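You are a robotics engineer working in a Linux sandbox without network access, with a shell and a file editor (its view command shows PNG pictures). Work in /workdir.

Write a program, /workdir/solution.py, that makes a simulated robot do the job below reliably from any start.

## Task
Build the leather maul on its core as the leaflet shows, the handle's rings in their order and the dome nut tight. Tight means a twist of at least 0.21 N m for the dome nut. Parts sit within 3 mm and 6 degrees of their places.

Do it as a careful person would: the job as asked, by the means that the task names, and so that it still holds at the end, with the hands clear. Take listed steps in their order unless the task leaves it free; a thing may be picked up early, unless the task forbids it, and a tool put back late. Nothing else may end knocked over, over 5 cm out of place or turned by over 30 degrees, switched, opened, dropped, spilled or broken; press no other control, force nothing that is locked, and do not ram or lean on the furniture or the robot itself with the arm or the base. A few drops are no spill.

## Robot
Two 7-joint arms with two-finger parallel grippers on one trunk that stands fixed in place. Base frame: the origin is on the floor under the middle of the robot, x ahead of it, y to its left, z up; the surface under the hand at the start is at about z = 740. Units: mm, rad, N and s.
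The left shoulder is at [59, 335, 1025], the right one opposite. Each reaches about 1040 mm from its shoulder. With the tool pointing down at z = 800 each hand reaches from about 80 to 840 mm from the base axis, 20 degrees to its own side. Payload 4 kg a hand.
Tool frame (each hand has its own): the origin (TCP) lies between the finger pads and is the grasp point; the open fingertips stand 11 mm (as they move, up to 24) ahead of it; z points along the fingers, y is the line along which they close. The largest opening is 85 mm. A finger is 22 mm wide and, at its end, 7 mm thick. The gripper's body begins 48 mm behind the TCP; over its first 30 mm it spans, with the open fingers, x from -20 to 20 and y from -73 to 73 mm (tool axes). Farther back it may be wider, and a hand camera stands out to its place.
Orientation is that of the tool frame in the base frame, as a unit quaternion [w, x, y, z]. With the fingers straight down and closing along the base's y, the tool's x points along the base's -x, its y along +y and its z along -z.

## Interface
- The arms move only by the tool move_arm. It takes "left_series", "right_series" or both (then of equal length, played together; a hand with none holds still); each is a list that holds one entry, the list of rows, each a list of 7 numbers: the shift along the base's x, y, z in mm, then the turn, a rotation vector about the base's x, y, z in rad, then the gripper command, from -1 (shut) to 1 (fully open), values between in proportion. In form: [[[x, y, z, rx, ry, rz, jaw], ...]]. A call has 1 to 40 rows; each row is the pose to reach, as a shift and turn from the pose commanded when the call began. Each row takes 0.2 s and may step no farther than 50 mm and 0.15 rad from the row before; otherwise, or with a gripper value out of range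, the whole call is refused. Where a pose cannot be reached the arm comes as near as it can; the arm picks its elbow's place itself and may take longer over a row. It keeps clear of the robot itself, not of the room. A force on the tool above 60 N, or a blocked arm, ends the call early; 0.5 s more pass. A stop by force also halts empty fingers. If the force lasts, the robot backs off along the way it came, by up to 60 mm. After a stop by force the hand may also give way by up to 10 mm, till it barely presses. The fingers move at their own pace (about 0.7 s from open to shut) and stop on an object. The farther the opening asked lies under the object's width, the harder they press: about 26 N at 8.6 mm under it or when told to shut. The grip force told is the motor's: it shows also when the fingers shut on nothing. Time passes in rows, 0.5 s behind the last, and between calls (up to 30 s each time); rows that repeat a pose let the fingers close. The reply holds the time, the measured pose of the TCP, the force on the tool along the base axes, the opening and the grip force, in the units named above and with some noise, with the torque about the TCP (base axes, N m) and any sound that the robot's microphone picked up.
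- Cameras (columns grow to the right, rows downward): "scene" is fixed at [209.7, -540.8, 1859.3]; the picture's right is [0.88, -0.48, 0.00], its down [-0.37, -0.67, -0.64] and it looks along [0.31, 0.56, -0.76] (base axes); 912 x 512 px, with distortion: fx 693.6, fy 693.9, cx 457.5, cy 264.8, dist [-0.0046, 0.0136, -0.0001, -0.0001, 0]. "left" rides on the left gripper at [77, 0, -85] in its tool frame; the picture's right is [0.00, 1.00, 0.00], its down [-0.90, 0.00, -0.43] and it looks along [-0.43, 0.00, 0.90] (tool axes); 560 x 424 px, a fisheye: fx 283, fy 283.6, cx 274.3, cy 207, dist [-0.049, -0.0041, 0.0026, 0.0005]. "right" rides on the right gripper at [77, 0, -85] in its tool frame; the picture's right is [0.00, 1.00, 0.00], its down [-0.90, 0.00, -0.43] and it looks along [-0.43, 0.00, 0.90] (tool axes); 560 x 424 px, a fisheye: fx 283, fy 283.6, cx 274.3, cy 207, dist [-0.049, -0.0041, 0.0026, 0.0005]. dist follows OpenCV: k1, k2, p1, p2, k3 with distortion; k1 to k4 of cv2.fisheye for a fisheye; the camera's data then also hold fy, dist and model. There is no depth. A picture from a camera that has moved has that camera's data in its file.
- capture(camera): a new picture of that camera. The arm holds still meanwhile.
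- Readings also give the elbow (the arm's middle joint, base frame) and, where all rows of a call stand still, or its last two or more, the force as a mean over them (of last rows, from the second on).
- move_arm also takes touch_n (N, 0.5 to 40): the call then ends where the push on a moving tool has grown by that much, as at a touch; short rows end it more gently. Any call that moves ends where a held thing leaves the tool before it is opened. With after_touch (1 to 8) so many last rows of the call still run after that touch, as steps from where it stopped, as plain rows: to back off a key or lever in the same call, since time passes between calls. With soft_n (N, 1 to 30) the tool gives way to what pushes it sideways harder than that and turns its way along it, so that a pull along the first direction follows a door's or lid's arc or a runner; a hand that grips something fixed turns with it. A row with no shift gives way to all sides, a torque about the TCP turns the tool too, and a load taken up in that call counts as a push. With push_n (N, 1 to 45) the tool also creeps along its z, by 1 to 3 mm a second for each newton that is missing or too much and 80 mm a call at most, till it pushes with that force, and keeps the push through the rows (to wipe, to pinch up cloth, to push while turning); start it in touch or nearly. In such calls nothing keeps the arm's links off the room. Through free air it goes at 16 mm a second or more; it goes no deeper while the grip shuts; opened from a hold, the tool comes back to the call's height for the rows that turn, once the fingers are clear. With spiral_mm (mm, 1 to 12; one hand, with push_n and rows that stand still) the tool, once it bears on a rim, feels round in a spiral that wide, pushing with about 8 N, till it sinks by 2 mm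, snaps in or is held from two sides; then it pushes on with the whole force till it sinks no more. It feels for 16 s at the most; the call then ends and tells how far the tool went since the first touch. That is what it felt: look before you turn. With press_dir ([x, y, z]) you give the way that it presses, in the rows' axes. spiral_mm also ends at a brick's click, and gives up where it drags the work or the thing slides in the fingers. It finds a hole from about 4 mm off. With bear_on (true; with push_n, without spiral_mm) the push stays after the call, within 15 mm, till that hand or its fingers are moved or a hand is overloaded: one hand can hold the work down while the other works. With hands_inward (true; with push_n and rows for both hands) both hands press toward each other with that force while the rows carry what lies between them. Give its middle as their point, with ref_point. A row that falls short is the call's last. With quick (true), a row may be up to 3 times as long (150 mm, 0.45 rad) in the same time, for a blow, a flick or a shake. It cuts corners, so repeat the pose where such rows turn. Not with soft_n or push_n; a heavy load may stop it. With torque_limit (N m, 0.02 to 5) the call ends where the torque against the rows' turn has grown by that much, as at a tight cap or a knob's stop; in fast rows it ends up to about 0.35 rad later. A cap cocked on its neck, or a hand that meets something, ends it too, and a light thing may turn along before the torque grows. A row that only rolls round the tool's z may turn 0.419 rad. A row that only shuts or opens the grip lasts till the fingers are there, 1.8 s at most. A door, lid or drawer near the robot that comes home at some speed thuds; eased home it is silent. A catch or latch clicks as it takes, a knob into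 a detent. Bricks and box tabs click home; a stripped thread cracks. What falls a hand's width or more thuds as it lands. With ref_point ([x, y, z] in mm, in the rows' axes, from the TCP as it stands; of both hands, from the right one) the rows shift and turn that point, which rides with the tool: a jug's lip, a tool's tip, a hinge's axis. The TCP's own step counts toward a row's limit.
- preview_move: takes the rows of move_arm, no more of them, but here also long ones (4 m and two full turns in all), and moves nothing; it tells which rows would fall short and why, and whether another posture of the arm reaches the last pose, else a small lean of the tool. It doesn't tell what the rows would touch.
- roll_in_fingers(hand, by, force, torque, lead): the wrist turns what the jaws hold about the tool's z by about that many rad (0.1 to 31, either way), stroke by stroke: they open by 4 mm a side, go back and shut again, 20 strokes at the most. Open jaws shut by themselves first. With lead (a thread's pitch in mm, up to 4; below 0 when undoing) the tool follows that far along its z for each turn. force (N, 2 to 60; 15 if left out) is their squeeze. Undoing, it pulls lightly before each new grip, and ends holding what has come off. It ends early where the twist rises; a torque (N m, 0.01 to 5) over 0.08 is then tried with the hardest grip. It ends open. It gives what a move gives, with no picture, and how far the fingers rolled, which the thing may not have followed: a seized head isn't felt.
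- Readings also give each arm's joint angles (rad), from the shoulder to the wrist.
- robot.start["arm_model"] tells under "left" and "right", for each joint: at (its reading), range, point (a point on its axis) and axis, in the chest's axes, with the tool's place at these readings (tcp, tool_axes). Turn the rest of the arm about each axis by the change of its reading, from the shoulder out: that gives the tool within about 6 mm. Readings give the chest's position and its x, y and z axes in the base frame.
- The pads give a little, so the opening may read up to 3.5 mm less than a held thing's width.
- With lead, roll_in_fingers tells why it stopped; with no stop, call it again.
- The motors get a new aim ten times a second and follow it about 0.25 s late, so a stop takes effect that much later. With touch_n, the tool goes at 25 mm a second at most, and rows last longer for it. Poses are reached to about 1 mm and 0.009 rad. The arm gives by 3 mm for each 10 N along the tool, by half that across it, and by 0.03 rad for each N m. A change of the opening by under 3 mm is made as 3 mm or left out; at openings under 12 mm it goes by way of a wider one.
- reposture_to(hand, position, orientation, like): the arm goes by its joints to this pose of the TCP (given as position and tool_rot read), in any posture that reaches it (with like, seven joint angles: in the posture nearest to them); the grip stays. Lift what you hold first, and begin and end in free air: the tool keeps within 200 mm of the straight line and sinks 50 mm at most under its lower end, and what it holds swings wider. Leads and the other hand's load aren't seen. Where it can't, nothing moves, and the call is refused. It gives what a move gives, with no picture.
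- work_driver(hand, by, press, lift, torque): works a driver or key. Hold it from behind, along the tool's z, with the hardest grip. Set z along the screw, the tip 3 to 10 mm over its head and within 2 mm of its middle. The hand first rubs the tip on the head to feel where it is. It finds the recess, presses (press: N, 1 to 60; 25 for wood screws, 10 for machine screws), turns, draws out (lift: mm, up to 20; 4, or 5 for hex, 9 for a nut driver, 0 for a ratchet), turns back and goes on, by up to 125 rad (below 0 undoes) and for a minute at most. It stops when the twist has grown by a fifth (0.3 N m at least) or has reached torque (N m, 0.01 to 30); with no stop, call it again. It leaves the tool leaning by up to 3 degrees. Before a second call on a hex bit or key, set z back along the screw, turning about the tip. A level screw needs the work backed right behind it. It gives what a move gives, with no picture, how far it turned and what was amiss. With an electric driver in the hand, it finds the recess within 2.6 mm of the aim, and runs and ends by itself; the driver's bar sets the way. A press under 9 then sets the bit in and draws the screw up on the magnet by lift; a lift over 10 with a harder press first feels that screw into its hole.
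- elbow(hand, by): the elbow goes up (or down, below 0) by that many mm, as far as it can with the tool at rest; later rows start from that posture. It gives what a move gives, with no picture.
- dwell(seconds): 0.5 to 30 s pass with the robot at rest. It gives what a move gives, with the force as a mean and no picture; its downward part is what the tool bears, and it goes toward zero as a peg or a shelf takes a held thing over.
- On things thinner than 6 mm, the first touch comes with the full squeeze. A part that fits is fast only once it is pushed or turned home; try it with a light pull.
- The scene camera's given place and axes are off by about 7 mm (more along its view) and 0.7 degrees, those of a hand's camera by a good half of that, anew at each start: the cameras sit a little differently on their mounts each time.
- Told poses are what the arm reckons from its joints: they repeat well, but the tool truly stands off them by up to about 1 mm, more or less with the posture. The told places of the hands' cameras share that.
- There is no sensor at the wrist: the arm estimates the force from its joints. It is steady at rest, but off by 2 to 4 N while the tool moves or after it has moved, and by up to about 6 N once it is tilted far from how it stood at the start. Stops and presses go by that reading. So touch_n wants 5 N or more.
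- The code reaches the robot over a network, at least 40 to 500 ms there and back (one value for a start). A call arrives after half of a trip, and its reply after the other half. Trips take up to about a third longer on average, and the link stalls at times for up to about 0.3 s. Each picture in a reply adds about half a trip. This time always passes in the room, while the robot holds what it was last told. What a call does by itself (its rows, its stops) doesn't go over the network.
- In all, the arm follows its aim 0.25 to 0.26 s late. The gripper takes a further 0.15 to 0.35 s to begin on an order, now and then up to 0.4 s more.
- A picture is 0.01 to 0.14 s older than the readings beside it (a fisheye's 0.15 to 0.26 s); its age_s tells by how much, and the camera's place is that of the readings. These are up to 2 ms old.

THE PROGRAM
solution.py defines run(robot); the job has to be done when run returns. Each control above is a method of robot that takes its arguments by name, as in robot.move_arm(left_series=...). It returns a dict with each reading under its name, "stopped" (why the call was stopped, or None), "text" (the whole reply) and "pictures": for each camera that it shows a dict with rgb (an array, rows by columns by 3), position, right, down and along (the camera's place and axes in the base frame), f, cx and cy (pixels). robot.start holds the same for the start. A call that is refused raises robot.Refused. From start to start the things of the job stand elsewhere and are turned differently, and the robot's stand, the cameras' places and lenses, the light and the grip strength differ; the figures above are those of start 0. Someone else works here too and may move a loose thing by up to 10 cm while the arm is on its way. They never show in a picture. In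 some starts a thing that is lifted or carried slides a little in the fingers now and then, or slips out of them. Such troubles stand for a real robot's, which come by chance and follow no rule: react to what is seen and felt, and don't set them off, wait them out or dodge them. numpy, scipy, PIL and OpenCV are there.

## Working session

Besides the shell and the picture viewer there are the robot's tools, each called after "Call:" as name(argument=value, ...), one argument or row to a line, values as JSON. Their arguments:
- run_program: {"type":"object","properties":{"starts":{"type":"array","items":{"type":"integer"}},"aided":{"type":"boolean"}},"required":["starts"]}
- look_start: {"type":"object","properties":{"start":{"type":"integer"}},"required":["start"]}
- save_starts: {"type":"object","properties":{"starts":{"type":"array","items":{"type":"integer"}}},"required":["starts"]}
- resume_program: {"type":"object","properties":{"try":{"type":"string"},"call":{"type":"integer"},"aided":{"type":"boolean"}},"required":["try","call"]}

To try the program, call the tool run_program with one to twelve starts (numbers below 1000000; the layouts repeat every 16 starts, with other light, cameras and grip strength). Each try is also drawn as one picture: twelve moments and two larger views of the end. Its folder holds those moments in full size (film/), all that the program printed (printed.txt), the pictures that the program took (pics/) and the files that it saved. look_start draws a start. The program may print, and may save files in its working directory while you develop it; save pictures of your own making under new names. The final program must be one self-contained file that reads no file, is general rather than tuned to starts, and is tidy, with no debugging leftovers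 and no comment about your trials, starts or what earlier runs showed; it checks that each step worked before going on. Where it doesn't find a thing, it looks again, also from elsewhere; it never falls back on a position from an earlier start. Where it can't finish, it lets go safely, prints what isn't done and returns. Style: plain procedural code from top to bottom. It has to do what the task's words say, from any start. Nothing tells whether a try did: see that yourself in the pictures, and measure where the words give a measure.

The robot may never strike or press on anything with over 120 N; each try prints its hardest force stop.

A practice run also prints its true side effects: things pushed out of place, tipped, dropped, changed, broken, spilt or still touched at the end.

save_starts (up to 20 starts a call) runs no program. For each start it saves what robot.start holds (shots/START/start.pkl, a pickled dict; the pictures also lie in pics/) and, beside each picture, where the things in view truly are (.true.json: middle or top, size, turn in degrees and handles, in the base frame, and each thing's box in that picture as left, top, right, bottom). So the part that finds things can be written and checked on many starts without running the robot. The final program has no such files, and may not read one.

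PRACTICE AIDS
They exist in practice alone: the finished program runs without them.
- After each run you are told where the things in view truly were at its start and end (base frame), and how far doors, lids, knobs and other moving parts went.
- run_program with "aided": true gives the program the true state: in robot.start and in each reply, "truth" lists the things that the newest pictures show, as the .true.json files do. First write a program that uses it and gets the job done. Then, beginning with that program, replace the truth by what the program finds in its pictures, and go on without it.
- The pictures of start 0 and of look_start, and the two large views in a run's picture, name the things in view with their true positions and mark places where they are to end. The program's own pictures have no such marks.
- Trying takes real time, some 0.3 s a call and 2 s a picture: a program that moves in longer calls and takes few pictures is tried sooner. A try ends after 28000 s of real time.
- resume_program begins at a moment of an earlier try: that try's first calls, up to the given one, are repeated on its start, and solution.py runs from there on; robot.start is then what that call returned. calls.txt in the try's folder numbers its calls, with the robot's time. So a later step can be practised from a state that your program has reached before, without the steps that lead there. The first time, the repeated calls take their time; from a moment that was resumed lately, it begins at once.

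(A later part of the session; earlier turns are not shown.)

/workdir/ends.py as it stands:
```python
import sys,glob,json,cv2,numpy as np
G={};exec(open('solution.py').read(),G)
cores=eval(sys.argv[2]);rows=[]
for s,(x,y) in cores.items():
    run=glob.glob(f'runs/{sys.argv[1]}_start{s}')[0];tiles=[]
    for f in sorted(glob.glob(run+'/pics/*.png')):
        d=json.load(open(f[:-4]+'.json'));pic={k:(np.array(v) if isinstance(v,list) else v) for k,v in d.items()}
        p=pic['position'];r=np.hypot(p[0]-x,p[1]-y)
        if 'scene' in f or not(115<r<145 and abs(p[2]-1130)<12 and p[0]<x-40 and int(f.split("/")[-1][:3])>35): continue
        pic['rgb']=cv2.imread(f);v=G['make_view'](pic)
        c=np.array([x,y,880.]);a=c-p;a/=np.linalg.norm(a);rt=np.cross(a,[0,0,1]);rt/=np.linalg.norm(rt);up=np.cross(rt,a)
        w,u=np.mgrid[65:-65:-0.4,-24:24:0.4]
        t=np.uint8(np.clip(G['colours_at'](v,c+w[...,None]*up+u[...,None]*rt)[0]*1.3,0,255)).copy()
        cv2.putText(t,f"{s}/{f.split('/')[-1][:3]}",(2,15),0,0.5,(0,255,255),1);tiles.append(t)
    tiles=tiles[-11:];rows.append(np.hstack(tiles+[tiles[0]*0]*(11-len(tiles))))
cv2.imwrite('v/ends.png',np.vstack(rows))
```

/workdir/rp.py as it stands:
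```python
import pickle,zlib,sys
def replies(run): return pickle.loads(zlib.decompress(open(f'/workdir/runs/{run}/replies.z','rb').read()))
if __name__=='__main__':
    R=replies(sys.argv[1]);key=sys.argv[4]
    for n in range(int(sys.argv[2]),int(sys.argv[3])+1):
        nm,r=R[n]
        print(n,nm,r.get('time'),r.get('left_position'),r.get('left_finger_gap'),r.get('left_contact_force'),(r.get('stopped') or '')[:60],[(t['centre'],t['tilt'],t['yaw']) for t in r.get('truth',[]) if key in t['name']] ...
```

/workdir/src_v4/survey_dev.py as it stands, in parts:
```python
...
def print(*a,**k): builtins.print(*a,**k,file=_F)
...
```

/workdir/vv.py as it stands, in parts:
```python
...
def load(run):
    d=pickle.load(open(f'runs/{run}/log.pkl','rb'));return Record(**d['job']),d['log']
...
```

Call:
run_program(
  starts=[5001,12002,23011,34020,45029,56038,67047,78063,89064,90010,123451,234572],
)

```text
start 5001: the program ran to its end; ended at 798 s after 255 calls; force stops 0; side effects: none; picture: runs/033_start5001/film.png
truly, at the start (base frame, mm): nylon maul head middle [579.0, 400.0, 772.0], turned 153.0 degrees; brass guard middle [679.0, 101.0, 744.0], turned 94.0 degrees; black leather ring middle [414.0, 362.0, 746.0], turned -21.0 degrees; red leather ring middle [353.0, 164.0, 746.0], turned 122.0 degrees; beige leather ring middle [595.0, 45.0, 746.0], turned 43.0 degrees; brown leather ring middle [489.0, 378.0, 746.0], turned 78.0 degrees; brown leather ring middle [514.0, 127.0, 746.0], turned -119.0 degrees; beige leather ring middle [463.0, 202.0, 746.0], turned 134.0 degrees; red leather ring middle [376.0, 220.0, 746.0], turned -104.0 degrees; black leather ring middle [652.0, 211.0, 746.0], turned -32.0 degrees; steel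 pommel middle [438.0, 16.0, 746.0], turned 104.0 degrees; dome nut middle [422.0, 129.0, 751.0], turned -111.0 degrees; brass k type middle [388.0, -70.0, 751.0], turned -90.0 degrees; brass r type middle [468.0, -70.0, 751.0], turned -90.0 degrees; brass i type middle [388.0, -125.0, 751.0], turned -90.0 degrees; brass w type middle [548.0, -70.0, 751.0], turned -90.0 degrees
truly, at the end (base frame, mm): nylon maul head middle [538.0, 220.0, 806.0], turned 131.0 degrees; brass guard middle [537.0, 220.0, 842.0], turned 142.0 degrees; black leather ring middle [538.0, 221.0, 935.0], turned -119.0 degrees; red leather ring middle [538.0, 220.0, 924.0], turned 35.0 degrees; beige leather ring middle [538.0, 220.0, 912.0], turned 97.0 degrees; brown leather ring middle [539.0, 220.0, 900.0], turned 19.0 degrees; brown leather ring middle [537.0, 220.0, 888.0], turned -139.0 degrees; beige leather ring middle [538.0, 220.0, 876.0], turned 128.0 degrees; red leather ring middle [538.0, 221.0, 864.0], turned -177.0 degrees; black leather ring middle [538.0, 220.0, 852.0], turned -85.0 degrees; steel pommel middle [538.0, 220.0, 947.0], turned 121.0 degrees; dome nut middle [538.0, 220.0, 965.0], turned -178.0 degrees; collar middle [353.0, -578.0, 748.0], turned 110.0 degrees; brass k type middle [388.0, -70.0, 751.0], turned -90.0 degrees; brass r type middle [468.0, -70.0, 751.0], turned -90.0 degrees; order box right front ear middle [380.0, -727.0, 741.0], turned to -0.0 degrees (shut 90.0, open 0.0)
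truly, parts that move: order box right front ear turns from 90 (shut) to 0 (open) degrees: -0 at the start, -0 to -0 on the way, -0 at the end
The maul is built and its nut is tight.

start 12002: the program ran to its end; ended at 844 s after 271 calls; force stops 0; side effects: none; picture: runs/033_start12002/film.png
truly, at the start (base frame, mm): nylon maul head middle [682.0, 266.0, 772.0], turned -89.0 degrees; brass guard middle [431.0, 115.0, 744.0], turned 24.0 degrees; black leather ring middle [725.0, 94.0, 746.0], turned -56.0 degrees; red leather ring middle [464.0, 429.0, 746.0], turned -82.0 degrees; beige leather ring middle [626.0, 33.0, 746.0], turned -52.0 degrees; brown leather ring middle [431.0, 34.0, 746.0], turned -157.0 degrees; brown leather ring middle [489.0, 339.0, 746.0], turned -96.0 degrees; beige leather ring middle [457.0, 191.0, 746.0], turned 24.0 degrees; red leather ring middle [398.0, 179.0, 746.0], turned 158.0 degrees; black leather ring middle [540.0, 125.0, 746.0], turned -137.0 degrees; steel pommel middle [663.0, 121.0, 746.0], turned -154.0 degrees; dome nut middle [656.0, 190.0, 751.0], turned -37.0 degrees; brass k type middle [438.0, -70.0, 751.0], turned -90.0 degrees; brass i type middle [438.0, -125.0, 751.0], turned -90.0 degrees; brass r type middle [518.0, -70.0, 751.0], turned -90.0 degrees
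truly, at the end (base frame, mm): nylon maul head middle [588.0, 220.0, 806.0], turned -47.0 degrees; brass guard middle [588.0, 220.0, 842.0], turned -17.0 degrees; red leather ring middle [587.0, 220.0, 924.0], turned -168.0 degrees; beige leather ring middle [588.0, 220.0, 912.0], turned -18.0 degrees; brown leather ring middle [588.0, 220.0, 900.0], turned -168.0 degrees; brown leather ring middle [588.0, 219.0, 888.0], turned -168.0 degrees; steel pommel middle [588.0, 220.0, 947.0], turned -134.0 degrees; dome nut middle [588.0, 220.0, 965.0], turned -107.0 degrees; brass k type middle [438.0, -70.0, 751.0], turned -90.0 degrees; collar middle [403.0, -578.0, 748.0], turned 110.0 degrees; brass r type middle [518.0, -70.0, 751.0], turned -90.0 degrees
The maul is built and its nut is tight.

start 23011: the program ran to its end; ended at 949 s after 288 calls; force stops 0; side effects: none; picture: runs/033_start23011/film.png
truly, at the start (base frame, mm): nylon maul head middle [515.0, 231.0, 772.0], turned 27.0 degrees; brass guard middle [674.0, 262.0, 744.0], turned -113.0 degrees; black leather ring middle [649.0, 140.0, 746.0], turned 130.0 degrees; red leather ring middle [493.0, 304.0, 746.0], turned -107.0 degrees; beige leather ring middle [750.0, 216.0, 746.0], turned -121.0 degrees; brown leather ring middle [600.0, 212.0, 746.0], turned 32.0 degrees; brown leather ring middle [750.0, 352.0, 746.0], turned 165.0 degrees; beige leather ring middle [482.0, 509.0, 746.0], turned 151.0 degrees; red leather ring middle [400.0, 562.0, 746.0], turned 158.0 degrees; black leather ring middle [432.0, 248.0, 746.0], turned 74.0 degrees; steel pommel middle [448.0, 420.0, 746.0], turned 66.0 degrees; dome nut middle [407.0, 108.0, 751.0], turned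 -129.0 degrees; brass k type middle [438.0, 30.0, 751.0], turned -90.0 degrees; brass i type middle [438.0, -25.0, 751.0], turned -90.0 degrees; brass r type middle [518.0, 30.0, 751.0], turned -90.0 degrees; end stop middle [438.0, -118.0, 747.0], turned -90.0 degrees
truly, at the end (base frame, mm): nylon maul head middle [588.0, 320.0, 806.0], turned -3.0 degrees; brass guard middle [588.0, 320.0, 842.0], turned -7.0 degrees; black leather ring middle [588.0, 320.0, 935.0], turned -145.0 degrees; red leather ring middle [588.0, 320.0, 864.0], turned -156.0 degrees; beige leather ring middle [589.0, 320.0, 911.0], turned -52.0 degrees; brown leather ring middle [588.0, 320.0, 888.0], turned 44.0 degrees; brown leather ring middle [588.0, 320.0, 900.0], turned -138.0 degrees; beige leather ring middle [588.0, 320.0, 876.0], turned 78.0 degrees; red leather ring middle [588.0, 320.0, 923.0], turned 54.0 degrees; black leather ring middle [588.0, 320.0, 852.0], turned -116.0 degrees; steel pommel middle [589.0, 320.0, 947.0], turned -8.0 degrees; dome nut middle [588.0, 320.0, 965.0], turned -158.0 degrees; brass k type middle [438.0, 30.0, 751.0], turned -90.0 degrees; brass r type middle [518.0, 30.0, 751.0], turned -90.0 degrees
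Setback: the guard part has slipped.
Setback: the guard part has slipped.
The maul is built and its nut is tight.

start 34020: the program ran to its end; ended at 757 s after 253 calls; force stops 0; side effects: none; picture: runs/033_start34020/film.png
truly, at the start (base frame, mm): nylon maul head middle [478.0, 129.0, 772.0], turned -109.0 degrees; brass guard middle [698.0, 149.0, 744.0], turned 12.0 degrees; black leather ring middle [589.0, -47.0, 746.0], turned -12.0 degrees; red leather ring middle [692.0, 305.0, 746.0], turned -128.0 degrees; beige leather ring middle [696.0, -55.0, 746.0], turned -131.0 degrees; brown leather ring middle [588.0, 324.0, 746.0], turned -111.0 degrees; brown leather ring middle [429.0, -56.0, 746.0], turned -132.0 degrees; beige leather ring middle [371.0, 197.0, 746.0], turned -126.0 degrees; red leather ring middle [564.0, 37.0, 746.0], turned -4.0 degrees; black leather ring middle [450.0, 285.0, 746.0], turned 63.0 degrees; steel pommel middle [710.0, 71.0, 746.0], turned -110.0 degrees; dome nut middle [442.0, 15.0, 751.0], turned 59.0 degrees; brass k type middle [438.0, -120.0, 751.0], turned -90.0 degrees; brass r type middle [518.0, -120.0, 751.0], turned -90.0 degrees; brass i type middle [438.0, -175.0, 751.0], turned -90.0 degrees; brass w type middle [598.0, -120.0, 751.0], turned -90.0 degrees
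truly, at the end (base frame, mm): nylon maul head middle [588.0, 170.0, 806.0], turned -143.0 degrees; brass guard middle [588.0, 169.0, 842.0], turned 81.0 degrees; black leather ring middle [588.0, 170.0, 935.0], turned 28.0 degrees; red leather ring middle [588.0, 170.0, 864.0], turned -125.0 degrees; beige leather ring middle [588.0, 170.0, 911.0], turned -66.0 degrees; brown leather ring middle [588.0, 170.0, 888.0], turned -145.0 degrees; brown leather ring middle [588.0, 169.0, 900.0], turned -20.0 degrees; beige leather ring middle [588.0, 170.0, 876.0], turned 125.0 degrees; red leather ring middle [588.0, 170.0, 923.0], turned 30.0 degrees; black leather ring middle [588.0, 170.0, 852.0], turned -19.0 degrees; steel pommel middle [588.0, 170.0, 947.0], turned -84.0 degrees; dome nut middle [588.0, 170.0, 965.0], turned -20.0 degrees; collar middle [403.0, -628.0, 748.0], turned 110.0 degrees; brass k type middle [438.0, -120.0, 751.0], turned -90.0 degrees; brass r type middle [518.0, -120.0, 751.0], turned -90.0 degrees
The maul is built and its nut is tight.

start 45029: the program ran to its end; ended at 845 s after 283 calls; force stops 0; side effects: none; picture: runs/033_start45029/film.png
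truly, at the start (base frame, mm): nylon maul head middle [587.0, 363.0, 772.0], turned -27.0 degrees; brass guard middle [681.0, 408.0, 744.0], turned 156.0 degrees; black leather ring middle [598.0, 88.0, 746.0], turned -112.0 degrees; red leather ring middle [743.0, 210.0, 746.0], turned -1.0 degrees; beige leather ring middle [437.0, 134.0, 746.0], turned -151.0 degrees; brown leather ring middle [469.0, 203.0, 746.0], turned -102.0 degrees; brown leather ring middle [535.0, 107.0, 746.0], turned 45.0 degrees; beige leather ring middle [516.0, -31.0, 746.0], turned 153.0 degrees; red leather ring middle [797.0, 191.0, 746.0], turned -155.0 degrees; black leather ring middle [715.0, 149.0, 746.0], turned -164.0 degrees; steel pommel middle [700.0, 294.0, 746.0], turned -158.0 degrees; dome nut middle [761.0, 25.0, 751.0], turned -92.0 degrees; brass k type middle [488.0, -120.0, 751.0], turned -90.0 degrees; brass i type middle [488.0, -175.0, 751.0], turned -90.0 degrees; brass r type middle [568.0, -120.0, 751.0], turned -90.0 degrees; brass w type middle [648.0, -120.0, 751.0], turned -90.0 degrees
truly, at the end (base frame, mm): nylon maul head middle [638.0, 170.0, 806.0], turned -74.0 degrees; brass guard middle [638.0, 170.0, 842.0], turned 136.0 degrees; black leather ring middle [638.0, 170.0, 852.0], turned -174.0 degrees; red leather ring middle [638.0, 170.0, 864.0], turned 61.0 degrees; beige leather ring middle [638.0, 170.0, 876.0], turned 138.0 degrees; brown leather ring middle [638.0, 170.0, 900.0], turned 176.0 degrees; brown leather ring middle [638.0, 170.0, 888.0], turned 20.0 degrees; beige leather ring middle [638.0, 170.0, 911.0], turned 171.0 degrees; red leather ring middle [638.0, 170.0, 923.0], turned -159.0 degrees; black leather ring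 middle [638.0, 170.0, 935.0], turned -126.0 degrees; steel pommel middle [638.0, 169.0, 947.0], turned -169.0 degrees; dome nut middle [638.0, 170.0, 965.0], turned 157.0 degrees; brass k type middle [488.0, -120.0, 751.0], turned -90.0 degrees; brass r type middle [568.0, -120.0, 751.0], turned -90.0 degrees
The maul is built and its nut is tight.

start 56038: the program ran to its end; ended at 816 s after 280 calls; force stops 0; side effects: none; picture: runs/033_start56038/film.png
truly, at the start (base frame, mm): nylon maul head middle [517.0, 292.0, 772.0], turned 152.0 degrees; brass guard middle [761.0, 340.0, 744.0], turned 180.0 degrees; black leather ring middle [738.0, 174.0, 746.0], turned 27.0 degrees; red leather ring middle [544.0, 223.0, 746.0], turned -10.0 degrees; beige leather ring middle [584.0, 64.0, 746.0], turned -143.0 degrees; brown leather ring middle [630.0, 339.0, 746.0], turned 128.0 degrees; brown leather ring middle [489.0, 84.0, 746.0], turned -138.0 degrees; beige leather ring middle [542.0, 152.0, 746.0], turned 86.0 degrees; red leather ring middle [452.0, 159.0, 746.0], turned 91.0 degrees; black leather ring middle [425.0, 262.0, 746.0], turned 110.0 degrees; steel pommel middle [742.0, -2.0, 746.0], turned 128.0 degrees; dome nut middle [781.0, 229.0, 751.0], turned 140.0 degrees; brass k type middle [488.0, -120.0, 751.0], turned -90.0 degrees; brass i type middle [488.0, -175.0, 751.0], turned -90.0 degrees; brass r type middle [568.0, -120.0, 751.0], turned -90.0 degrees; brass w type middle [648.0, -120.0, 751.0], turned -90.0 degrees
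truly, at the end (base frame, mm): nylon maul head middle [638.0, 170.0, 806.0], turned 82.0 degrees; brass guard middle [638.0, 170.0, 842.0], turned 164.0 degrees; black leather ring middle [638.0, 170.0, 852.0], turned -7.0 degrees; red leather ring middle [638.0, 170.0, 864.0], turned -63.0 degrees; beige leather ring middle [638.0, 170.0, 911.0], turned 178.0 degrees; brown leather ring middle [638.0, 170.0, 888.0], turned 62.0 degrees; brown leather ring middle [638.0, 169.0, 900.0], turned -161.0 degrees; beige leather ring middle [638.0, 170.0, 876.0], turned 50.0 degrees; red leather ring middle [638.0, 170.0, 923.0], turned 19.0 degrees; black leather ring middle [638.0, 170.0, 935.0], turned -6.0 degrees; steel pommel middle [638.0, 169.0, 947.0], turned 128.0 degrees; dome nut middle [638.0, 170.0, 965.0], turned 12.0 degrees; brass k type middle [488.0, -120.0, 751.0], turned -90.0 degrees; brass r type middle [568.0, -120.0, 751.0], turned -90.0 degrees
Setback: the fingers missed the brown part.
The maul is built and its nut is tight.

start 67047: the program ran to its end; ended at 815 s after 252 calls; force stops 0; side effects: none; picture: runs/033_start67047/film.png
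truly, at the start (base frame, mm): nylon maul head middle [836.0, 184.0, 772.0], turned -142.0 degrees; brass guard middle [587.0, 284.0, 744.0], turned -79.0 degrees; black leather ring middle [477.0, 72.0, 746.0], turned -172.0 degrees; red leather ring middle [741.0, 145.0, 746.0], turned -125.0 degrees; beige leather ring middle [704.0, 327.0, 746.0], turned 153.0 degrees; brown leather ring middle [545.0, 95.0, 746.0], turned -92.0 degrees; brown leather ring middle [700.0, 391.0, 746.0], turned 109.0 degrees; beige leather ring middle [773.0, 298.0, 746.0], turned -7.0 degrees; red leather ring middle [491.0, 248.0, 746.0], turned -117.0 degrees; black leather ring middle [533.0, 167.0, 746.0], turned 28.0 degrees; steel pommel middle [538.0, 0.0, 746.0], turned -166.0 degrees; dome nut middle [694.0, 78.0, 751.0], turned 62.0 degrees; brass k type middle [538.0, -70.0, 751.0], turned -90.0 degrees; brass i type middle [538.0, -125.0, 751.0], turned -90.0 degrees
truly, at the end (base frame, mm): nylon maul head middle [688.0, 219.0, 806.0], turned -129.0 degrees; brass guard middle [688.0, 220.0, 842.0], turned -122.0 degrees; black leather ring middle [688.0, 220.0, 935.0], turned 162.0 degrees; red leather ring middle [688.0, 220.0, 864.0], turned 175.0 degrees; beige leather ring middle [688.0, 220.0, 911.0], turned 174.0 degrees; brown leather ring middle [688.0, 220.0, 888.0], turned -97.0 degrees; brown leather ring middle [688.0, 220.0, 900.0], turned 83.0 degrees; beige leather ring middle [688.0, 220.0, 876.0], turned 3.0 degrees; red leather ring middle [688.0, 220.0, 923.0], turned 175.0 degrees; black leather ring middle [688.0, 221.0, 852.0], turned -13.0 degrees; steel pommel middle [688.0, 220.0, 947.0], turned -95.0 degrees; dome nut middle [688.0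, 220.0, 965.0], turned -46.0 degrees; brass k type middle [538.0, -70.0, 751.0], turned -90.0 degrees; brass r type middle [618.0, -70.0, 751.0], turned -90.0 degrees
The maul is built and its nut is tight.

start 78063: the program ran to its end; ended at 978 s after 311 calls; force stops 0; side effects: none; picture: runs/033_start78063/film.png
truly, at the start (base frame, mm): nylon maul head middle [610.0, -173.0, 772.0], turned -60.0 degrees; brass guard middle [645.0, -256.0, 744.0], turned -99.0 degrees; black leather ring middle [557.0, -393.0, 746.0], turned 56.0 degrees; red leather ring middle [792.0, -346.0, 746.0], turned -92.0 degrees; beige leather ring middle [877.0, -358.0, 746.0], turned -159.0 degrees; brown leather ring middle [776.0, -204.0, 746.0], turned 80.0 degrees; brown leather ring middle [589.0, -543.0, 746.0], turned -97.0 degrees; beige leather ring middle [849.0, -250.0, 746.0], turned -59.0 degrees; red leather ring middle [650.0, -490.0, 746.0], turned -151.0 degrees; black leather ring middle [573.0, -280.0, 746.0], turned 103.0 degrees; steel pommel middle [522.0, -431.0, 746.0], turned -50.0 degrees; dome nut middle [534.0, -317.0, 751.0], turned -3.0 degrees; brass k type middle [366.0, -465.0, 751.0], turned -135.0 degrees; brass i type middle [327.0, -504.0, 751.0], turned -135.0 degrees; brass r type middle [423.0, -522.0, 751.0], turned -135.0 degrees
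truly, at the end (base frame, mm): nylon maul head middle [678.0, -366.0, 806.0], turned -81.0 degrees; brass guard middle [678.0, -366.0, 842.0], turned -111.0 degrees; black leather ring middle [677.0, -366.0, 852.0], turned 9.0 degrees; red leather ring middle [678.0, -366.0, 864.0], turned -123.0 degrees; beige leather ring middle [677.0, -367.0, 911.0], turned -128.0 degrees; brown leather ring middle [677.0, -366.0, 888.0], turned 32.0 degrees; brown leather ring middle [677.0, -366.0, 900.0], turned -118.0 degrees; beige leather ring middle [677.0, -366.0, 876.0], turned -58.0 degrees; red leather ring middle [678.0, -366.0, 923.0], turned -99.0 degrees; black leather ring middle [677.0, -366.0, 935.0], turned 58.0 degrees; steel pommel middle [677.0, -366.0, 947.0], turned 61.0 degrees; dome nut middle [677.0, -366.0, 965.0], turned -89.0 degrees; brass k type middle [366.0, -465.0, 751.0], turned -135.0 degrees; brass r type middle [423.0, -522.0, 751.0], turned -135.0 degrees; brass w type middle [480.0, -578.0, 751.0], turned -135.0 degrees
Setback: the fingers missed the brown part.
Setback: the brown part does not go on the core.
The maul is built and its nut is tight.

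start 89064: the program ran to its end; ended at 818 s after 280 calls; force stops 0; side effects: none; picture: runs/033_start89064/film.png
truly, at the start (base frame, mm): nylon maul head middle [526.0, 51.0, 772.0], turned 54.0 degrees; brass guard middle [507.0, 239.0, 744.0], turned -157.0 degrees; black leather ring middle [569.0, -72.0, 746.0], turned 102.0 degrees; red leather ring middle [541.0, 147.0, 746.0], turned 122.0 degrees; beige leather ring middle [611.0, 59.0, 746.0], turned -31.0 degrees; brown leather ring middle [637.0, 261.0, 746.0], turned -167.0 degrees; brown leather ring middle [715.0, 358.0, 746.0], turned 138.0 degrees; beige leather ring middle [499.0, 375.0, 746.0], turned 110.0 degrees; red leather ring middle [508.0, 301.0, 746.0], turned -115.0 degrees; black leather ring middle [734.0, 197.0, 746.0], turned 55.0 degrees; steel pommel middle [449.0, -8.0, 746.0], turned -93.0 degrees; dome nut middle [686.0, 3.0, 751.0], turned -60.0 degrees; brass k type middle [488.0, -120.0, 751.0], turned -90.0 degrees; brass i type middle [488.0, -175.0, 751.0], turned -90.0 degrees; brass r type middle [568.0, -120.0, 751.0], turned -90.0 degrees; end stop middle [488.0, -268.0, 747.0], turned -90.0 degrees
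truly, at the end (base frame, mm): nylon maul head middle [638.0, 170.0, 806.0], turned 49.0 degrees; brass guard middle [639.0, 170.0, 842.0], turned 133.0 degrees; black leather ring middle [638.0, 170.0, 935.0], turned -167.0 degrees; red leather ring middle [638.0, 169.0, 864.0], turned 82.0 degrees; beige leather ring middle [638.0, 170.0, 876.0], turned -22.0 degrees; brown leather ring middle [638.0, 170.0, 888.0], turned -98.0 degrees; brown leather ring middle [638.0, 170.0, 900.0], turned 50.0 degrees; beige leather ring middle [638.0, 170.0, 912.0], turned 19.0 degrees; red leather ring middle [638.0, 170.0, 923.0], turned 162.0 degrees; black leather ring middle [638.0, 170.0, 852.0], turned 80.0 degrees; steel pommel middle [638.0, 170.0, 947.0], turned -129.0 degrees; dome nut middle [638.0, 170.0, 965.0], turned 142.0 degrees; brass k type middle [488.0, -120.0, 751.0], turned -90.0 degrees; brass r type middle [568.0, -120.0, 751.0], turned -90.0 degrees
Setback: the fingers missed the brown part.
The maul is built and its nut is tight.

start 90010: the program ran to its end; ended at 809 s after 263 calls; force stops 0; side effects: none; picture: runs/033_start90010/film.png
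truly, at the start (base frame, mm): nylon maul head middle [413.0, 367.0, 772.0], turned 28.0 degrees; brass guard middle [654.0, 172.0, 744.0], turned -166.0 degrees; black leather ring middle [342.0, 313.0, 746.0], turned -54.0 degrees; red leather ring middle [367.0, 468.0, 746.0], turned -85.0 degrees; beige leather ring middle [611.0, 428.0, 746.0], turned 8.0 degrees; brown leather ring middle [372.0, 568.0, 746.0], turned -33.0 degrees; brown leather ring middle [396.0, 119.0, 746.0], turned -127.0 degrees; beige leather ring middle [339.0, 391.0, 746.0], turned 163.0 degrees; red leather ring middle [664.0, 229.0, 746.0], turned 85.0 degrees; black leather ring middle [445.0, 225.0, 746.0], turned -19.0 degrees; steel pommel middle [675.0, 355.0, 746.0], turned 83.0 degrees; dome nut middle [328.0, 213.0, 751.0], turned -39.0 degrees; brass k type middle [388.0, 30.0, 751.0], turned -90.0 degrees; brass i type middle [388.0, -25.0, 751.0], turned -90.0 degrees; brass r type middle [468.0, 30.0, 751.0], turned -90.0 degrees; end stop middle [388.0, -118.0, 747.0], turned -90.0 degrees
truly, at the end (base frame, mm): nylon maul head middle [538.0, 319.0, 806.0], turned -40.0 degrees; brass guard middle [538.0, 320.0, 842.0], turned -133.0 degrees; red leather ring middle [538.0, 319.0, 923.0], turned 170.0 degrees; beige leather ring middle [538.0, 320.0, 876.0], turned 118.0 degrees; brown leather ring middle [538.0, 320.0, 900.0], turned -101.0 degrees; brown leather ring middle [538.0, 320.0, 888.0], turned -125.0 degrees; beige leather ring middle [538.0, 320.0, 911.0], turned 68.0 degrees; red leather ring middle [538.0, 319.0, 864.0], turned 154.0 degrees; steel pommel middle [538.0, 320.0, 947.0], turned 122.0 degrees; dome nut middle [538.0, 320.0, 965.0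], turned 153.0 degrees; brass k type middle [388.0, 30.0, 751.0], turned -90.0 degrees; order box right front ear middle [380.0, -627.0, 741.0], turned to -0.0 degrees (shut 90.0, open 0.0); brass r type middle [468.0, 30.0, 751.0], turned -90.0 degrees; collar middle [353.0, -478.0, 748.0], turned 110.0 degrees
truly, parts that move: order box right front ear turns from 90 (shut) to 0 (open) degrees: -0 at the start, -0 to -0 on the way, -0 at the end
The maul is built and its nut is tight.

start 123451: the program ran to its end; ended at 880 s after 253 calls; force stops 0; side effects: none; picture: runs/033_start123451/film.png
truly, at the start (base frame, mm): nylon maul head middle [482.0, 557.0, 772.0], turned -93.0 degrees; brass guard middle [618.0, 152.0, 744.0], turned 142.0 degrees; black leather ring middle [653.0, 261.0, 746.0], turned 76.0 degrees; red leather ring middle [652.0, 418.0, 746.0], turned -150.0 degrees; beige leather ring middle [335.0, 144.0, 746.0], turned -35.0 degrees; brown leather ring middle [501.0, 430.0, 746.0], turned -38.0 degrees; brown leather ring middle [486.0, 114.0, 746.0], turned -94.0 degrees; beige leather ring middle [580.0, 252.0, 746.0], turned 172.0 degrees; red leather ring middle [429.0, 253.0, 746.0], turned 11.0 degrees; black leather ring middle [620.0, 310.0, 746.0], turned 132.0 degrees; steel pommel middle [410.0, 358.0, 746.0], turned -47.0 degrees; dome nut middle [494.0, 172.0, 751.0], turned 51.0 degrees; brass k type middle [388.0, 30.0, 751.0], turned -90.0 degrees; brass i type middle [388.0, -25.0, 751.0], turned -90.0 degrees; brass r type middle [468.0, 30.0, 751.0], turned -90.0 degrees; end stop middle [388.0, -118.0, 747.0], turned -90.0 degrees
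truly, at the end (base frame, mm): nylon maul head middle [538.0, 320.0, 806.0], turned -121.0 degrees; black leather ring middle [538.0, 320.0, 935.0], turned 141.0 degrees; red leather ring middle [539.0, 320.0, 924.0], turned -87.0 degrees; beige leather ring middle [538.0, 319.0, 912.0], turned -83.0 degrees; steel pommel middle [538.0, 320.0, 947.0], turned -103.0 degrees; dome nut middle [538.0, 320.0, 965.0], turned 6.0 degrees; brass k type middle [388.0, 30.0, 751.0], turned -90.0 degrees; order box right front ear middle [380.0, -627.0, 741.0], turned to -0.0 degrees (shut 90.0, open 0.0); brass r type middle [468.0, 30.0, 751.0], turned -90.0 degrees; collar middle [353.0, -478.0, 748.0], turned 110.0 degrees
truly, parts that move: order box right front ear turns from 90 (shut) to 0 (open) degrees: -0 at the start, -0 to -0 on the way, -0 at the end
The maul is built and its nut is tight.

start 234572: the program ran to its end; ended at 1147 s after 442 calls; force stops 0; side effects: maul ring on the floor; picture: runs/033_start234572/film.png
truly, at the start (base frame, mm): nylon maul head middle [547.0, 382.0, 772.0], turned 145.0 degrees; brass guard middle [603.0, -49.0, 744.0], turned 45.0 degrees; black leather ring middle [515.0, 221.0, 746.0], turned -39.0 degrees; red leather ring middle [639.0, 33.0, 746.0], turned -108.0 degrees; beige leather ring middle [695.0, 272.0, 746.0], turned -85.0 degrees; brown leather ring middle [485.0, -59.0, 746.0], turned 40.0 degrees; brown leather ring middle [485.0, 119.0, 746.0], turned 138.0 degrees; beige leather ring middle [635.0, 415.0, 746.0], turned 39.0 degrees; red leather ring middle [756.0, 122.0, 746.0], turned 144.0 degrees; black leather ring middle [764.0, -38.0, 746.0], turned -145.0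 degrees; steel pommel middle [767.0, 241.0, 746.0], turned 122.0 degrees; dome nut middle [535.0, 18.0, 751.0], turned -151.0 degrees; brass k type middle [488.0, -120.0, 751.0], turned -90.0 degrees; brass i type middle [488.0, -175.0, 751.0], turned -90.0 degrees; brass r type middle [568.0, -120.0, 751.0], turned -90.0 degrees; end stop middle [488.0, -268.0, 747.0], turned -90.0 degrees
truly, at the end (base frame, mm): nylon maul head middle [638.0, 170.0, 806.0], turned 74.0 degrees; brass guard middle [638.0, 170.0, 842.0], turned 41.0 degrees; black leather ring middle [-1315.0, 446.0, 6.0], turned -40.0 degrees; red leather ring middle [638.0, 170.0, 864.0], turned -72.0 degrees; beige leather ring middle [638.0, 170.0, 876.0], turned -54.0 degrees; brown leather ring middle [638.0, 170.0, 900.0], turned 109.0 degrees; brown leather ring middle [638.0, 170.0, 888.0], turned -110.0 degrees; beige leather ring middle [637.0, 170.0, 912.0], turned 5.0 degrees; red leather ring middle [638.0, 170.0, 924.0], turned -161.0 degrees; black leather ring middle [638.0, 170.0, 852.0], turned -101.0 degrees; steel pommel middle [767.0, 241.0, 746.0], turned 122.0 degrees; dome nut middle [535.0, 18.0, 751.0], turned -151.0 degrees; brass k type middle [488.0, -120.0, 751.0], turned -90.0 degrees; brass r type middle [568.0, -120.0, 751.0], turned -90.0 degrees
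Setback: the fingers missed the guard part.
Setback: the arm did not get through (stopped in row 10 (left hand): the held thing left the tool; the commanded pose is now the measured one).
Setback: the black part is not to be seen.
Setback: the black part is not to be seen.
Setback: the black part is not to be seen.
Setback: the black part is not to be seen.
Setback: the black part is not to be seen.
Setback: the black part is not to be seen.
Setback: the black part is not to be seen.
Setback: the black part is not to be seen.
Not finished: the black part is not to be seen.  Still to fit: black, pommel, nut.
```

View /workdir/runs/033_start234572/film.png

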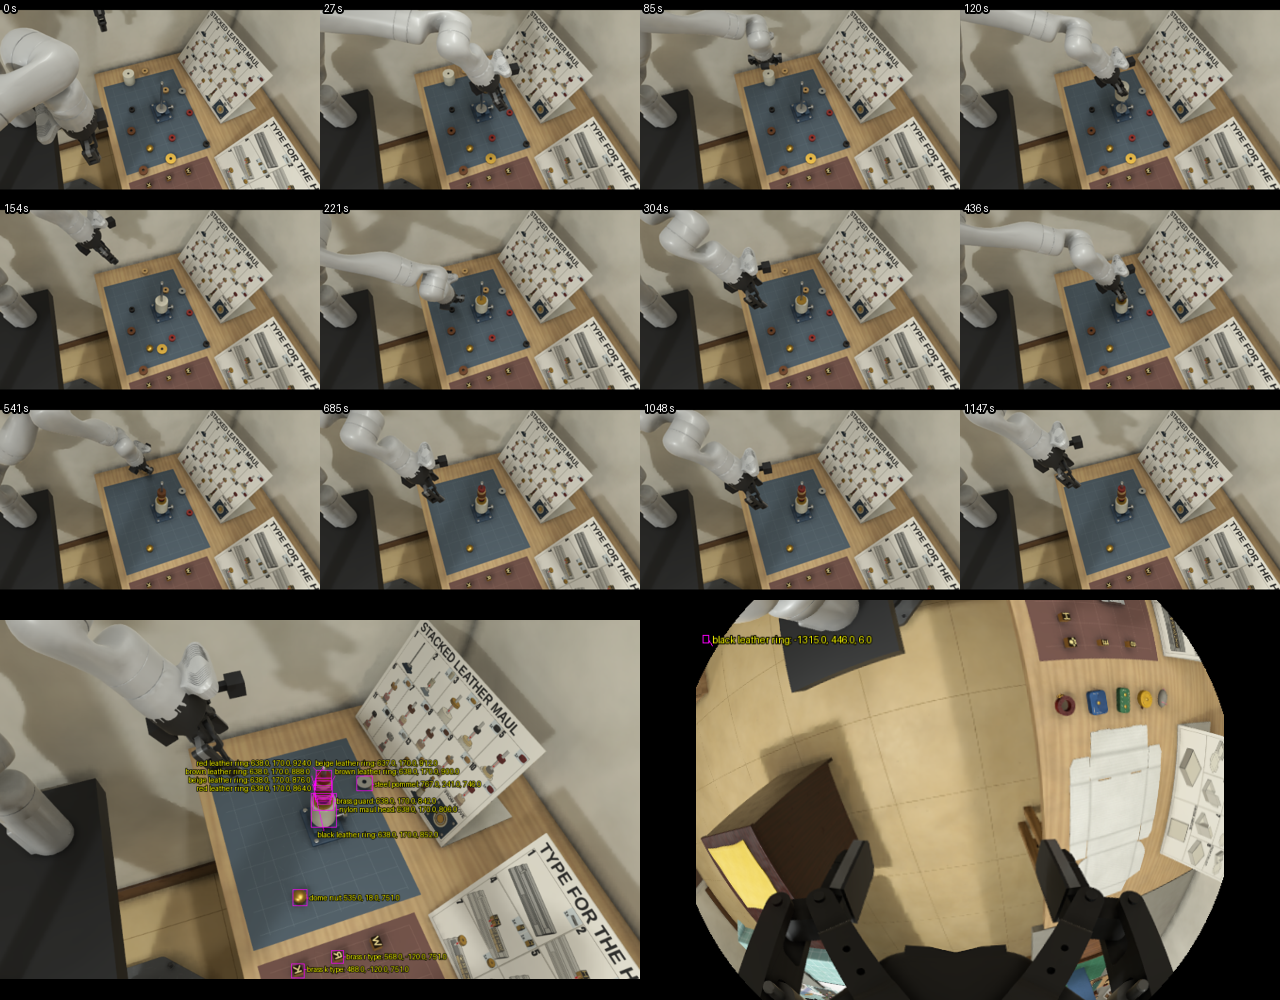

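```bash
cd /workdir; sed -n 205,245p runs/033_start234572/calls.txt | tr '\n' ';'; python - <<'EOF'
import json,glob,numpy as np
for f in sorted(glob.glob('/workdir/runs/033_start234572/pics/*.json')):
    d=json.load(open(f));n=int(f.split('/')[-1][:3])
    if 215<n<290: print(f[-14:],np.round(np.array(d['position'])-[638,170,740]))
EOF
cat drops.py | head -40
```

```text
205 523.9 s move_arm;206 525.9 s move_arm;207 527.8 s move_arm;208 530.1 s move_arm;209 530.4 s capture;210 534.0 s move_arm;211 535.2 s move_arm;212 535.7 s capture;213 537.5 s move_arm;214 540.8 s move_arm;215 543.1 s move_arm;216 545.1 s move_arm;217 548.1 s move_arm;218 549.3 s move_arm;219 549.7 s capture;220 551.7 s move_arm;221 553.2 s move_arm;222 558.2 s move_arm;223 569.3 s move_arm;224 571.4 s move_arm;225 573.2 s move_arm;226 575.3 s move_arm;227 575.7 s capture;228 577.6 s move_arm;229 581.5 s move_arm;230 583.6 s move_arm;231 583.9 s capture;232 585.8 s move_arm;233 589.0 s move_arm;234 591.3 s move_arm;235 593.3 s move_arm;236 595.5 s move_arm;237 598.5 s move_arm;238 600.0 s move_arm;239 600.4 s capture;240 602.4 s move_arm;241 603.9 s move_arm;242 609.2 s move_arm;243 611.4 s move_arm;244 613.5 s move_arm;245 615.1 s move_arm;/219_left.json [-26.  -3. 376.]
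/228_left.json [-121.  -41.  389.]
/231_left.json [-134. -258.  205.]
/238_left.json [-24.  -3. 375.]
/246_left.json [-121.  -41.  389.]
/249_left.json [ 25. 265. 206.]
/257_left.json [-25.  -1. 376.]
/266_left.json [-121.  -42.  388.]
/270_left.json [138. -75. 205.]
/279_left.json [-26.  -2. 376.]
/287_left.json [-121.  -42.  389.]
/288_left.json [-121.  -42.  389.]
from vv import *
from rp import replies
import re
for run in sys.argv[1:]:
    job,L=load(run);R=replies(run);kind=None
    for l in open(f'runs/{run}/dbg.txt'):
        m=re.match(r"\[(\d+) \d+s\] > grasp \('(\w+)'",l)
        if m: kind=m[2];n0=int(m[1])
        m=re.match(r"\[(\d+) \d+s\].*(move_arm|roll).*left the tool",l)
        if m:
            n=int(m[1]);p=np.array(R[n][1]['left_position'])
            es=[e for e in L if e['n']>n][:4]
            old=[t.c for t in truths([e for e in L if e['n']<n][-30:])]
            new=[t for t in truths(es) if t.kind==kind and min(np.linalg.norm(t.c-o) for o in old)>2]
            print(run,n,kind,'hand at',np.array(on_bench(job,p)),'from',np.array(on_bench(job,np.array(R[n-1][1]['left_position']))) if 'left_position' in R[n-1][1] else '','landed',[(np.array(on_bench(job,t.c)),t.tilt) for t in new])
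```

```bash
cd /workdir; cat rp.py | head; R=$(for r in runs/0[012]*_* runs/030_*; do [ -f $r/replies.z ] && grep -q "left the tool" $r/dbg.txt && basename $r; done); echo $R; timeout 500 python drops.py $R 2>&1 | sed 's/array//g' | cut -c1-190 | tail -40
```

```text
import pickle,zlib,sys
def replies(run): return pickle.loads(zlib.decompress(open(f'/workdir/runs/{run}/replies.z','rb').read()))
if __name__=='__main__':
    R=replies(sys.argv[1]);key=sys.argv[4]
    for n in range(int(sys.argv[2]),int(sys.argv[3])+1):
        nm,r=R[n]
        print(n,nm,r.get('time'),r.get('left_position'),r.get('left_finger_gap'),r.get('left_contact_force'),(r.get('stopped') or '')[:60],[(t['centre'],t['tilt'],t['yaw']) for t in r.get('truth',[]) if key in t['name']])
019_start2 019_start5 019_start6 022_start21 023_start22 023_start24 024_start27 026_start24 027_start35 027_start37 028_start42 030_start51 030_start53
019_start2 113 red hand at [-106.5  148.6  137.9] from [-120.2  203.4   97.9] landed [(([-109.2,  154.7,   15.6]), 90)]
019_start5 160 brown hand at [-70.4 -15.  241. ] from [-106.2  -65.9   97.6] landed [(([-81.4, -31.6,   7.7]), 0)]
019_start5 201 beige hand at [-178.   -26.7  122. ] from [-197.7  -31.3   97.6] landed [(([-188.4,  -32.6,    7.7]), 0)]
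019_start6 60 guard hand at [118.6 167.9 167.8] from [118.2 168.1  96.7] landed [(([152.3, 219.7,   4.1]), 180)]
022_start21 69 guard hand at [ 40.7 236.   96.6] from [ 40.7 236.3  26.6] landed []
022_start21 259 beige hand at [-157.2  -23.7  196.9] from [-197.8  -31.4   97.1] landed [(([-154.4,  -17.9,    6.3]), 0)]
023_start22 178 guard hand at [  -1.7 -178.8   96.9] from [ -28.  -330.5   95.3] landed [(([   4.4, -203.5,    5. ]), 0)]
023_start22 251 red hand at [-134.6   -5.7  209.4] from [-184.1   -7.5  168. ] landed [(([-113.6,    1.5,    7. ]), 180)]
023_start22 409 nut hand at [-170.7 -249.3   88.6] from [-171.1 -248.5   28.5] landed []
023_start24 121 guard hand at [-130.1   65.    58.7] from [-130.9   65.2   27.1] landed [(([-109.5,   74. ,    4.1]), 0)]
024_start27 152 nut hand at [ 59.1 178.4  98.2] from [ 58.4 178.5  27.1] landed [(([ 85.5, 171.2,  11.1]), 0)]
026_start24 121 guard hand at [-130.1   65.    58.7] from [-130.9   65.2   27.1] landed [(([-109.5,   74. ,    4.1]), 0)]
027_start35 219 pommel hand at [-77.    3.8 234.9] from [-137.1   95.9  167.4] landed [(([-84.4,  17.9,   6.2]), 0)]
027_start37 245 pommel hand at [ 58.  121.8 229.6] from [ 58.4 121.8  96.4] landed [(([73.8, 35.9,  6.6]), 180)]
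028_start42 183 red hand at [-168.4  148.9   98. ] from [-168.   149.7   28. ] landed []
028_start42 202 red hand at [-167.9  147.    98. ] from [-168.2  147.9   28.1] landed [(([-165.3,  150.8,    6.3]), 0)]
030_start51 113 beige hand at [ 159.1 -104.1   95.6] from [ 159.  -103.6   27.2] landed [(([198.9, -97.6,   6. ]), 180)]
030_start51 201 red hand at [-184.8  240.1   97.1] from [-185.5  239.8   27.2] landed [(([-184.1,  239.4,    6. ]), 0)]
030_start53 257 nut hand at [ -90.7 -121.1   97.6] from [ -90.1 -121.3   27.3] landed []
```

```bash
cd /workdir; python ends.py 033 "{12002:(588,220),90010:(538,320),123451:(538,320)}"; cp v/ends.png v/ends1.png; python - <<'EOF'
import json,glob,numpy as np,cv2
tiles=[]
for f in sorted(glob.glob('/workdir/runs/033_start78063/pics/*right.json')):
    d=json.load(open(f));p=np.array(d['position'])-[678,-366,740]
    if np.hypot(*p[:2])<45 and 360<p[2]<385 and int(f.split('/')[-1][:3])>45:
        im=cv2.imread(f[:-5]+'.png')[120:330,185:365];im=cv2.resize(im,None,fx=1.2,fy=1.2,interpolation=cv2.INTER_CUBIC);cv2.putText(im,f.split('/')[-1][:3],(3,18),0,0.6,(0,255,255),2);tiles.append(im)
print(len(tiles));tiles+=[tiles[0]*0]*(-len(tiles)%6)
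cv2.imwrite('v/hand.png',np.vstack([np.hstack(tiles[i:i+6]) for i in range(0,len(tiles),6)]))
EOF
```

```text
11Traceback (most recent call last):
  File "/workdir/ends.py", line 15, in <module>
    tiles=tiles[-11:];rows.append(np.hstack(tiles+[tiles[0]*0]*(11-len(tiles))))
                                                   ~~~~~^^^
IndexError: list index out of range
```

View /workdir/v/ends1.png

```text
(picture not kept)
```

View /workdir/v/hand.png

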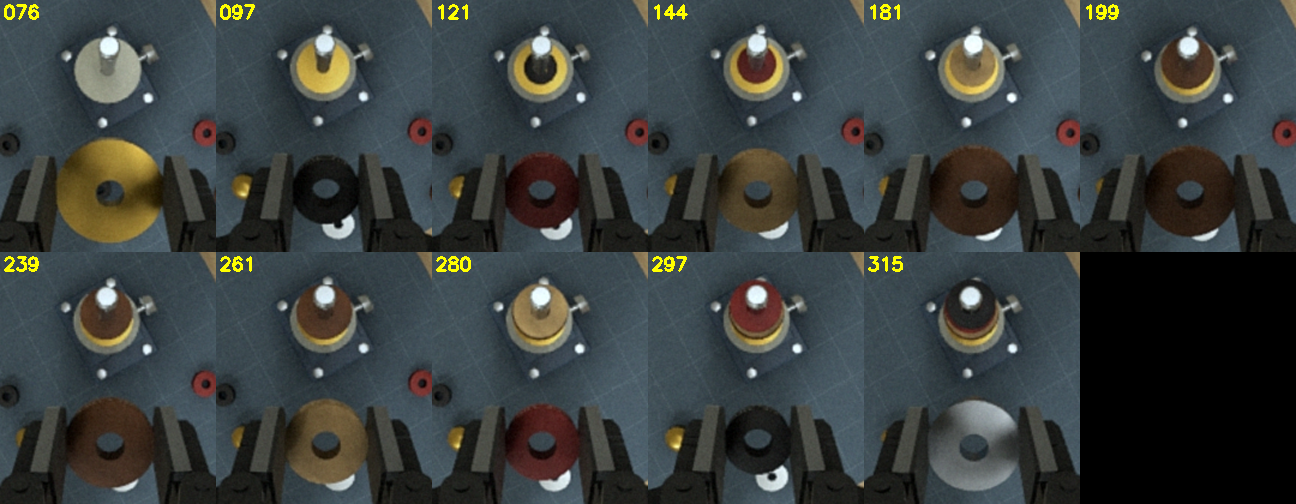

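```bash
cd /workdir; rm v/ends.png; sed -i 's/115<r<145 and abs(p\[2\]-1130)<12 and p\[0\]<x-40/105<r<150 and abs(p[2]-1130)<16/' ends.py; python ends.py 033 "{12002:(588,220),90010:(538,320),123451:(538,320)}"; python - <<'EOF'
import json,glob,numpy as np
for s,c in ((12002,(588,220)),(90010,(538,320)),(123451,(538,320))):
  print(s,[np.round(np.array(json.load(open(f))['position'])-[*c,740]).tolist() for f in sorted(glob.glob(f'/workdir/runs/033_start{s}/pics/*.json'))[-4:]])
EOF
sed -n 170,200p runs/033_start78063/calls.txt | tr '\n' ';'
```

```text
12002 [[-115.0, -65.0, 389.0], [68.0, -34.0, 229.0], [102.0, 143.0, 181.0], [14.0, 3.0, 351.0]]
90010 [[-23.0, -130.0, 390.0], [-231.0, -86.0, 208.0], [139.0, -149.0, 181.0], [6.0, 14.0, 352.0]]
123451 [[-3.0, -27.0, 375.0], [-22.0, -127.0, 389.0], [36.0, -147.0, 181.0], [6.0, 17.0, 352.0]]
170 375.4 s move_arm;171 392.7 s move_arm;172 394.4 s move_arm;173 401.8 s move_arm;174 404.4 s move_arm;175 405.8 s reposture_to;176 408.8 s move_arm;177 410.2 s move_arm;178 413.0 s move_arm;179 415.9 s move_arm;180 417.9 s move_arm;181 419.8 s move_arm;182 422.5 s move_arm;183 423.6 s move_arm;184 423.9 s capture;185 426.5 s move_arm;186 426.8 s capture;187 431.6 s reposture_to;188 433.8 s move_arm;189 434.0 s capture;190 438.4 s reposture_to;191 440.9 s move_arm;192 441.2 s capture;193 446.1 s move_arm;194 447.4 s move_arm;195 447.6 s capture;196 449.2 s move_arm;197 452.4 s move_arm;198 454.5 s move_arm;199 456.5 s move_arm;200 459.2 s move_arm;
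```

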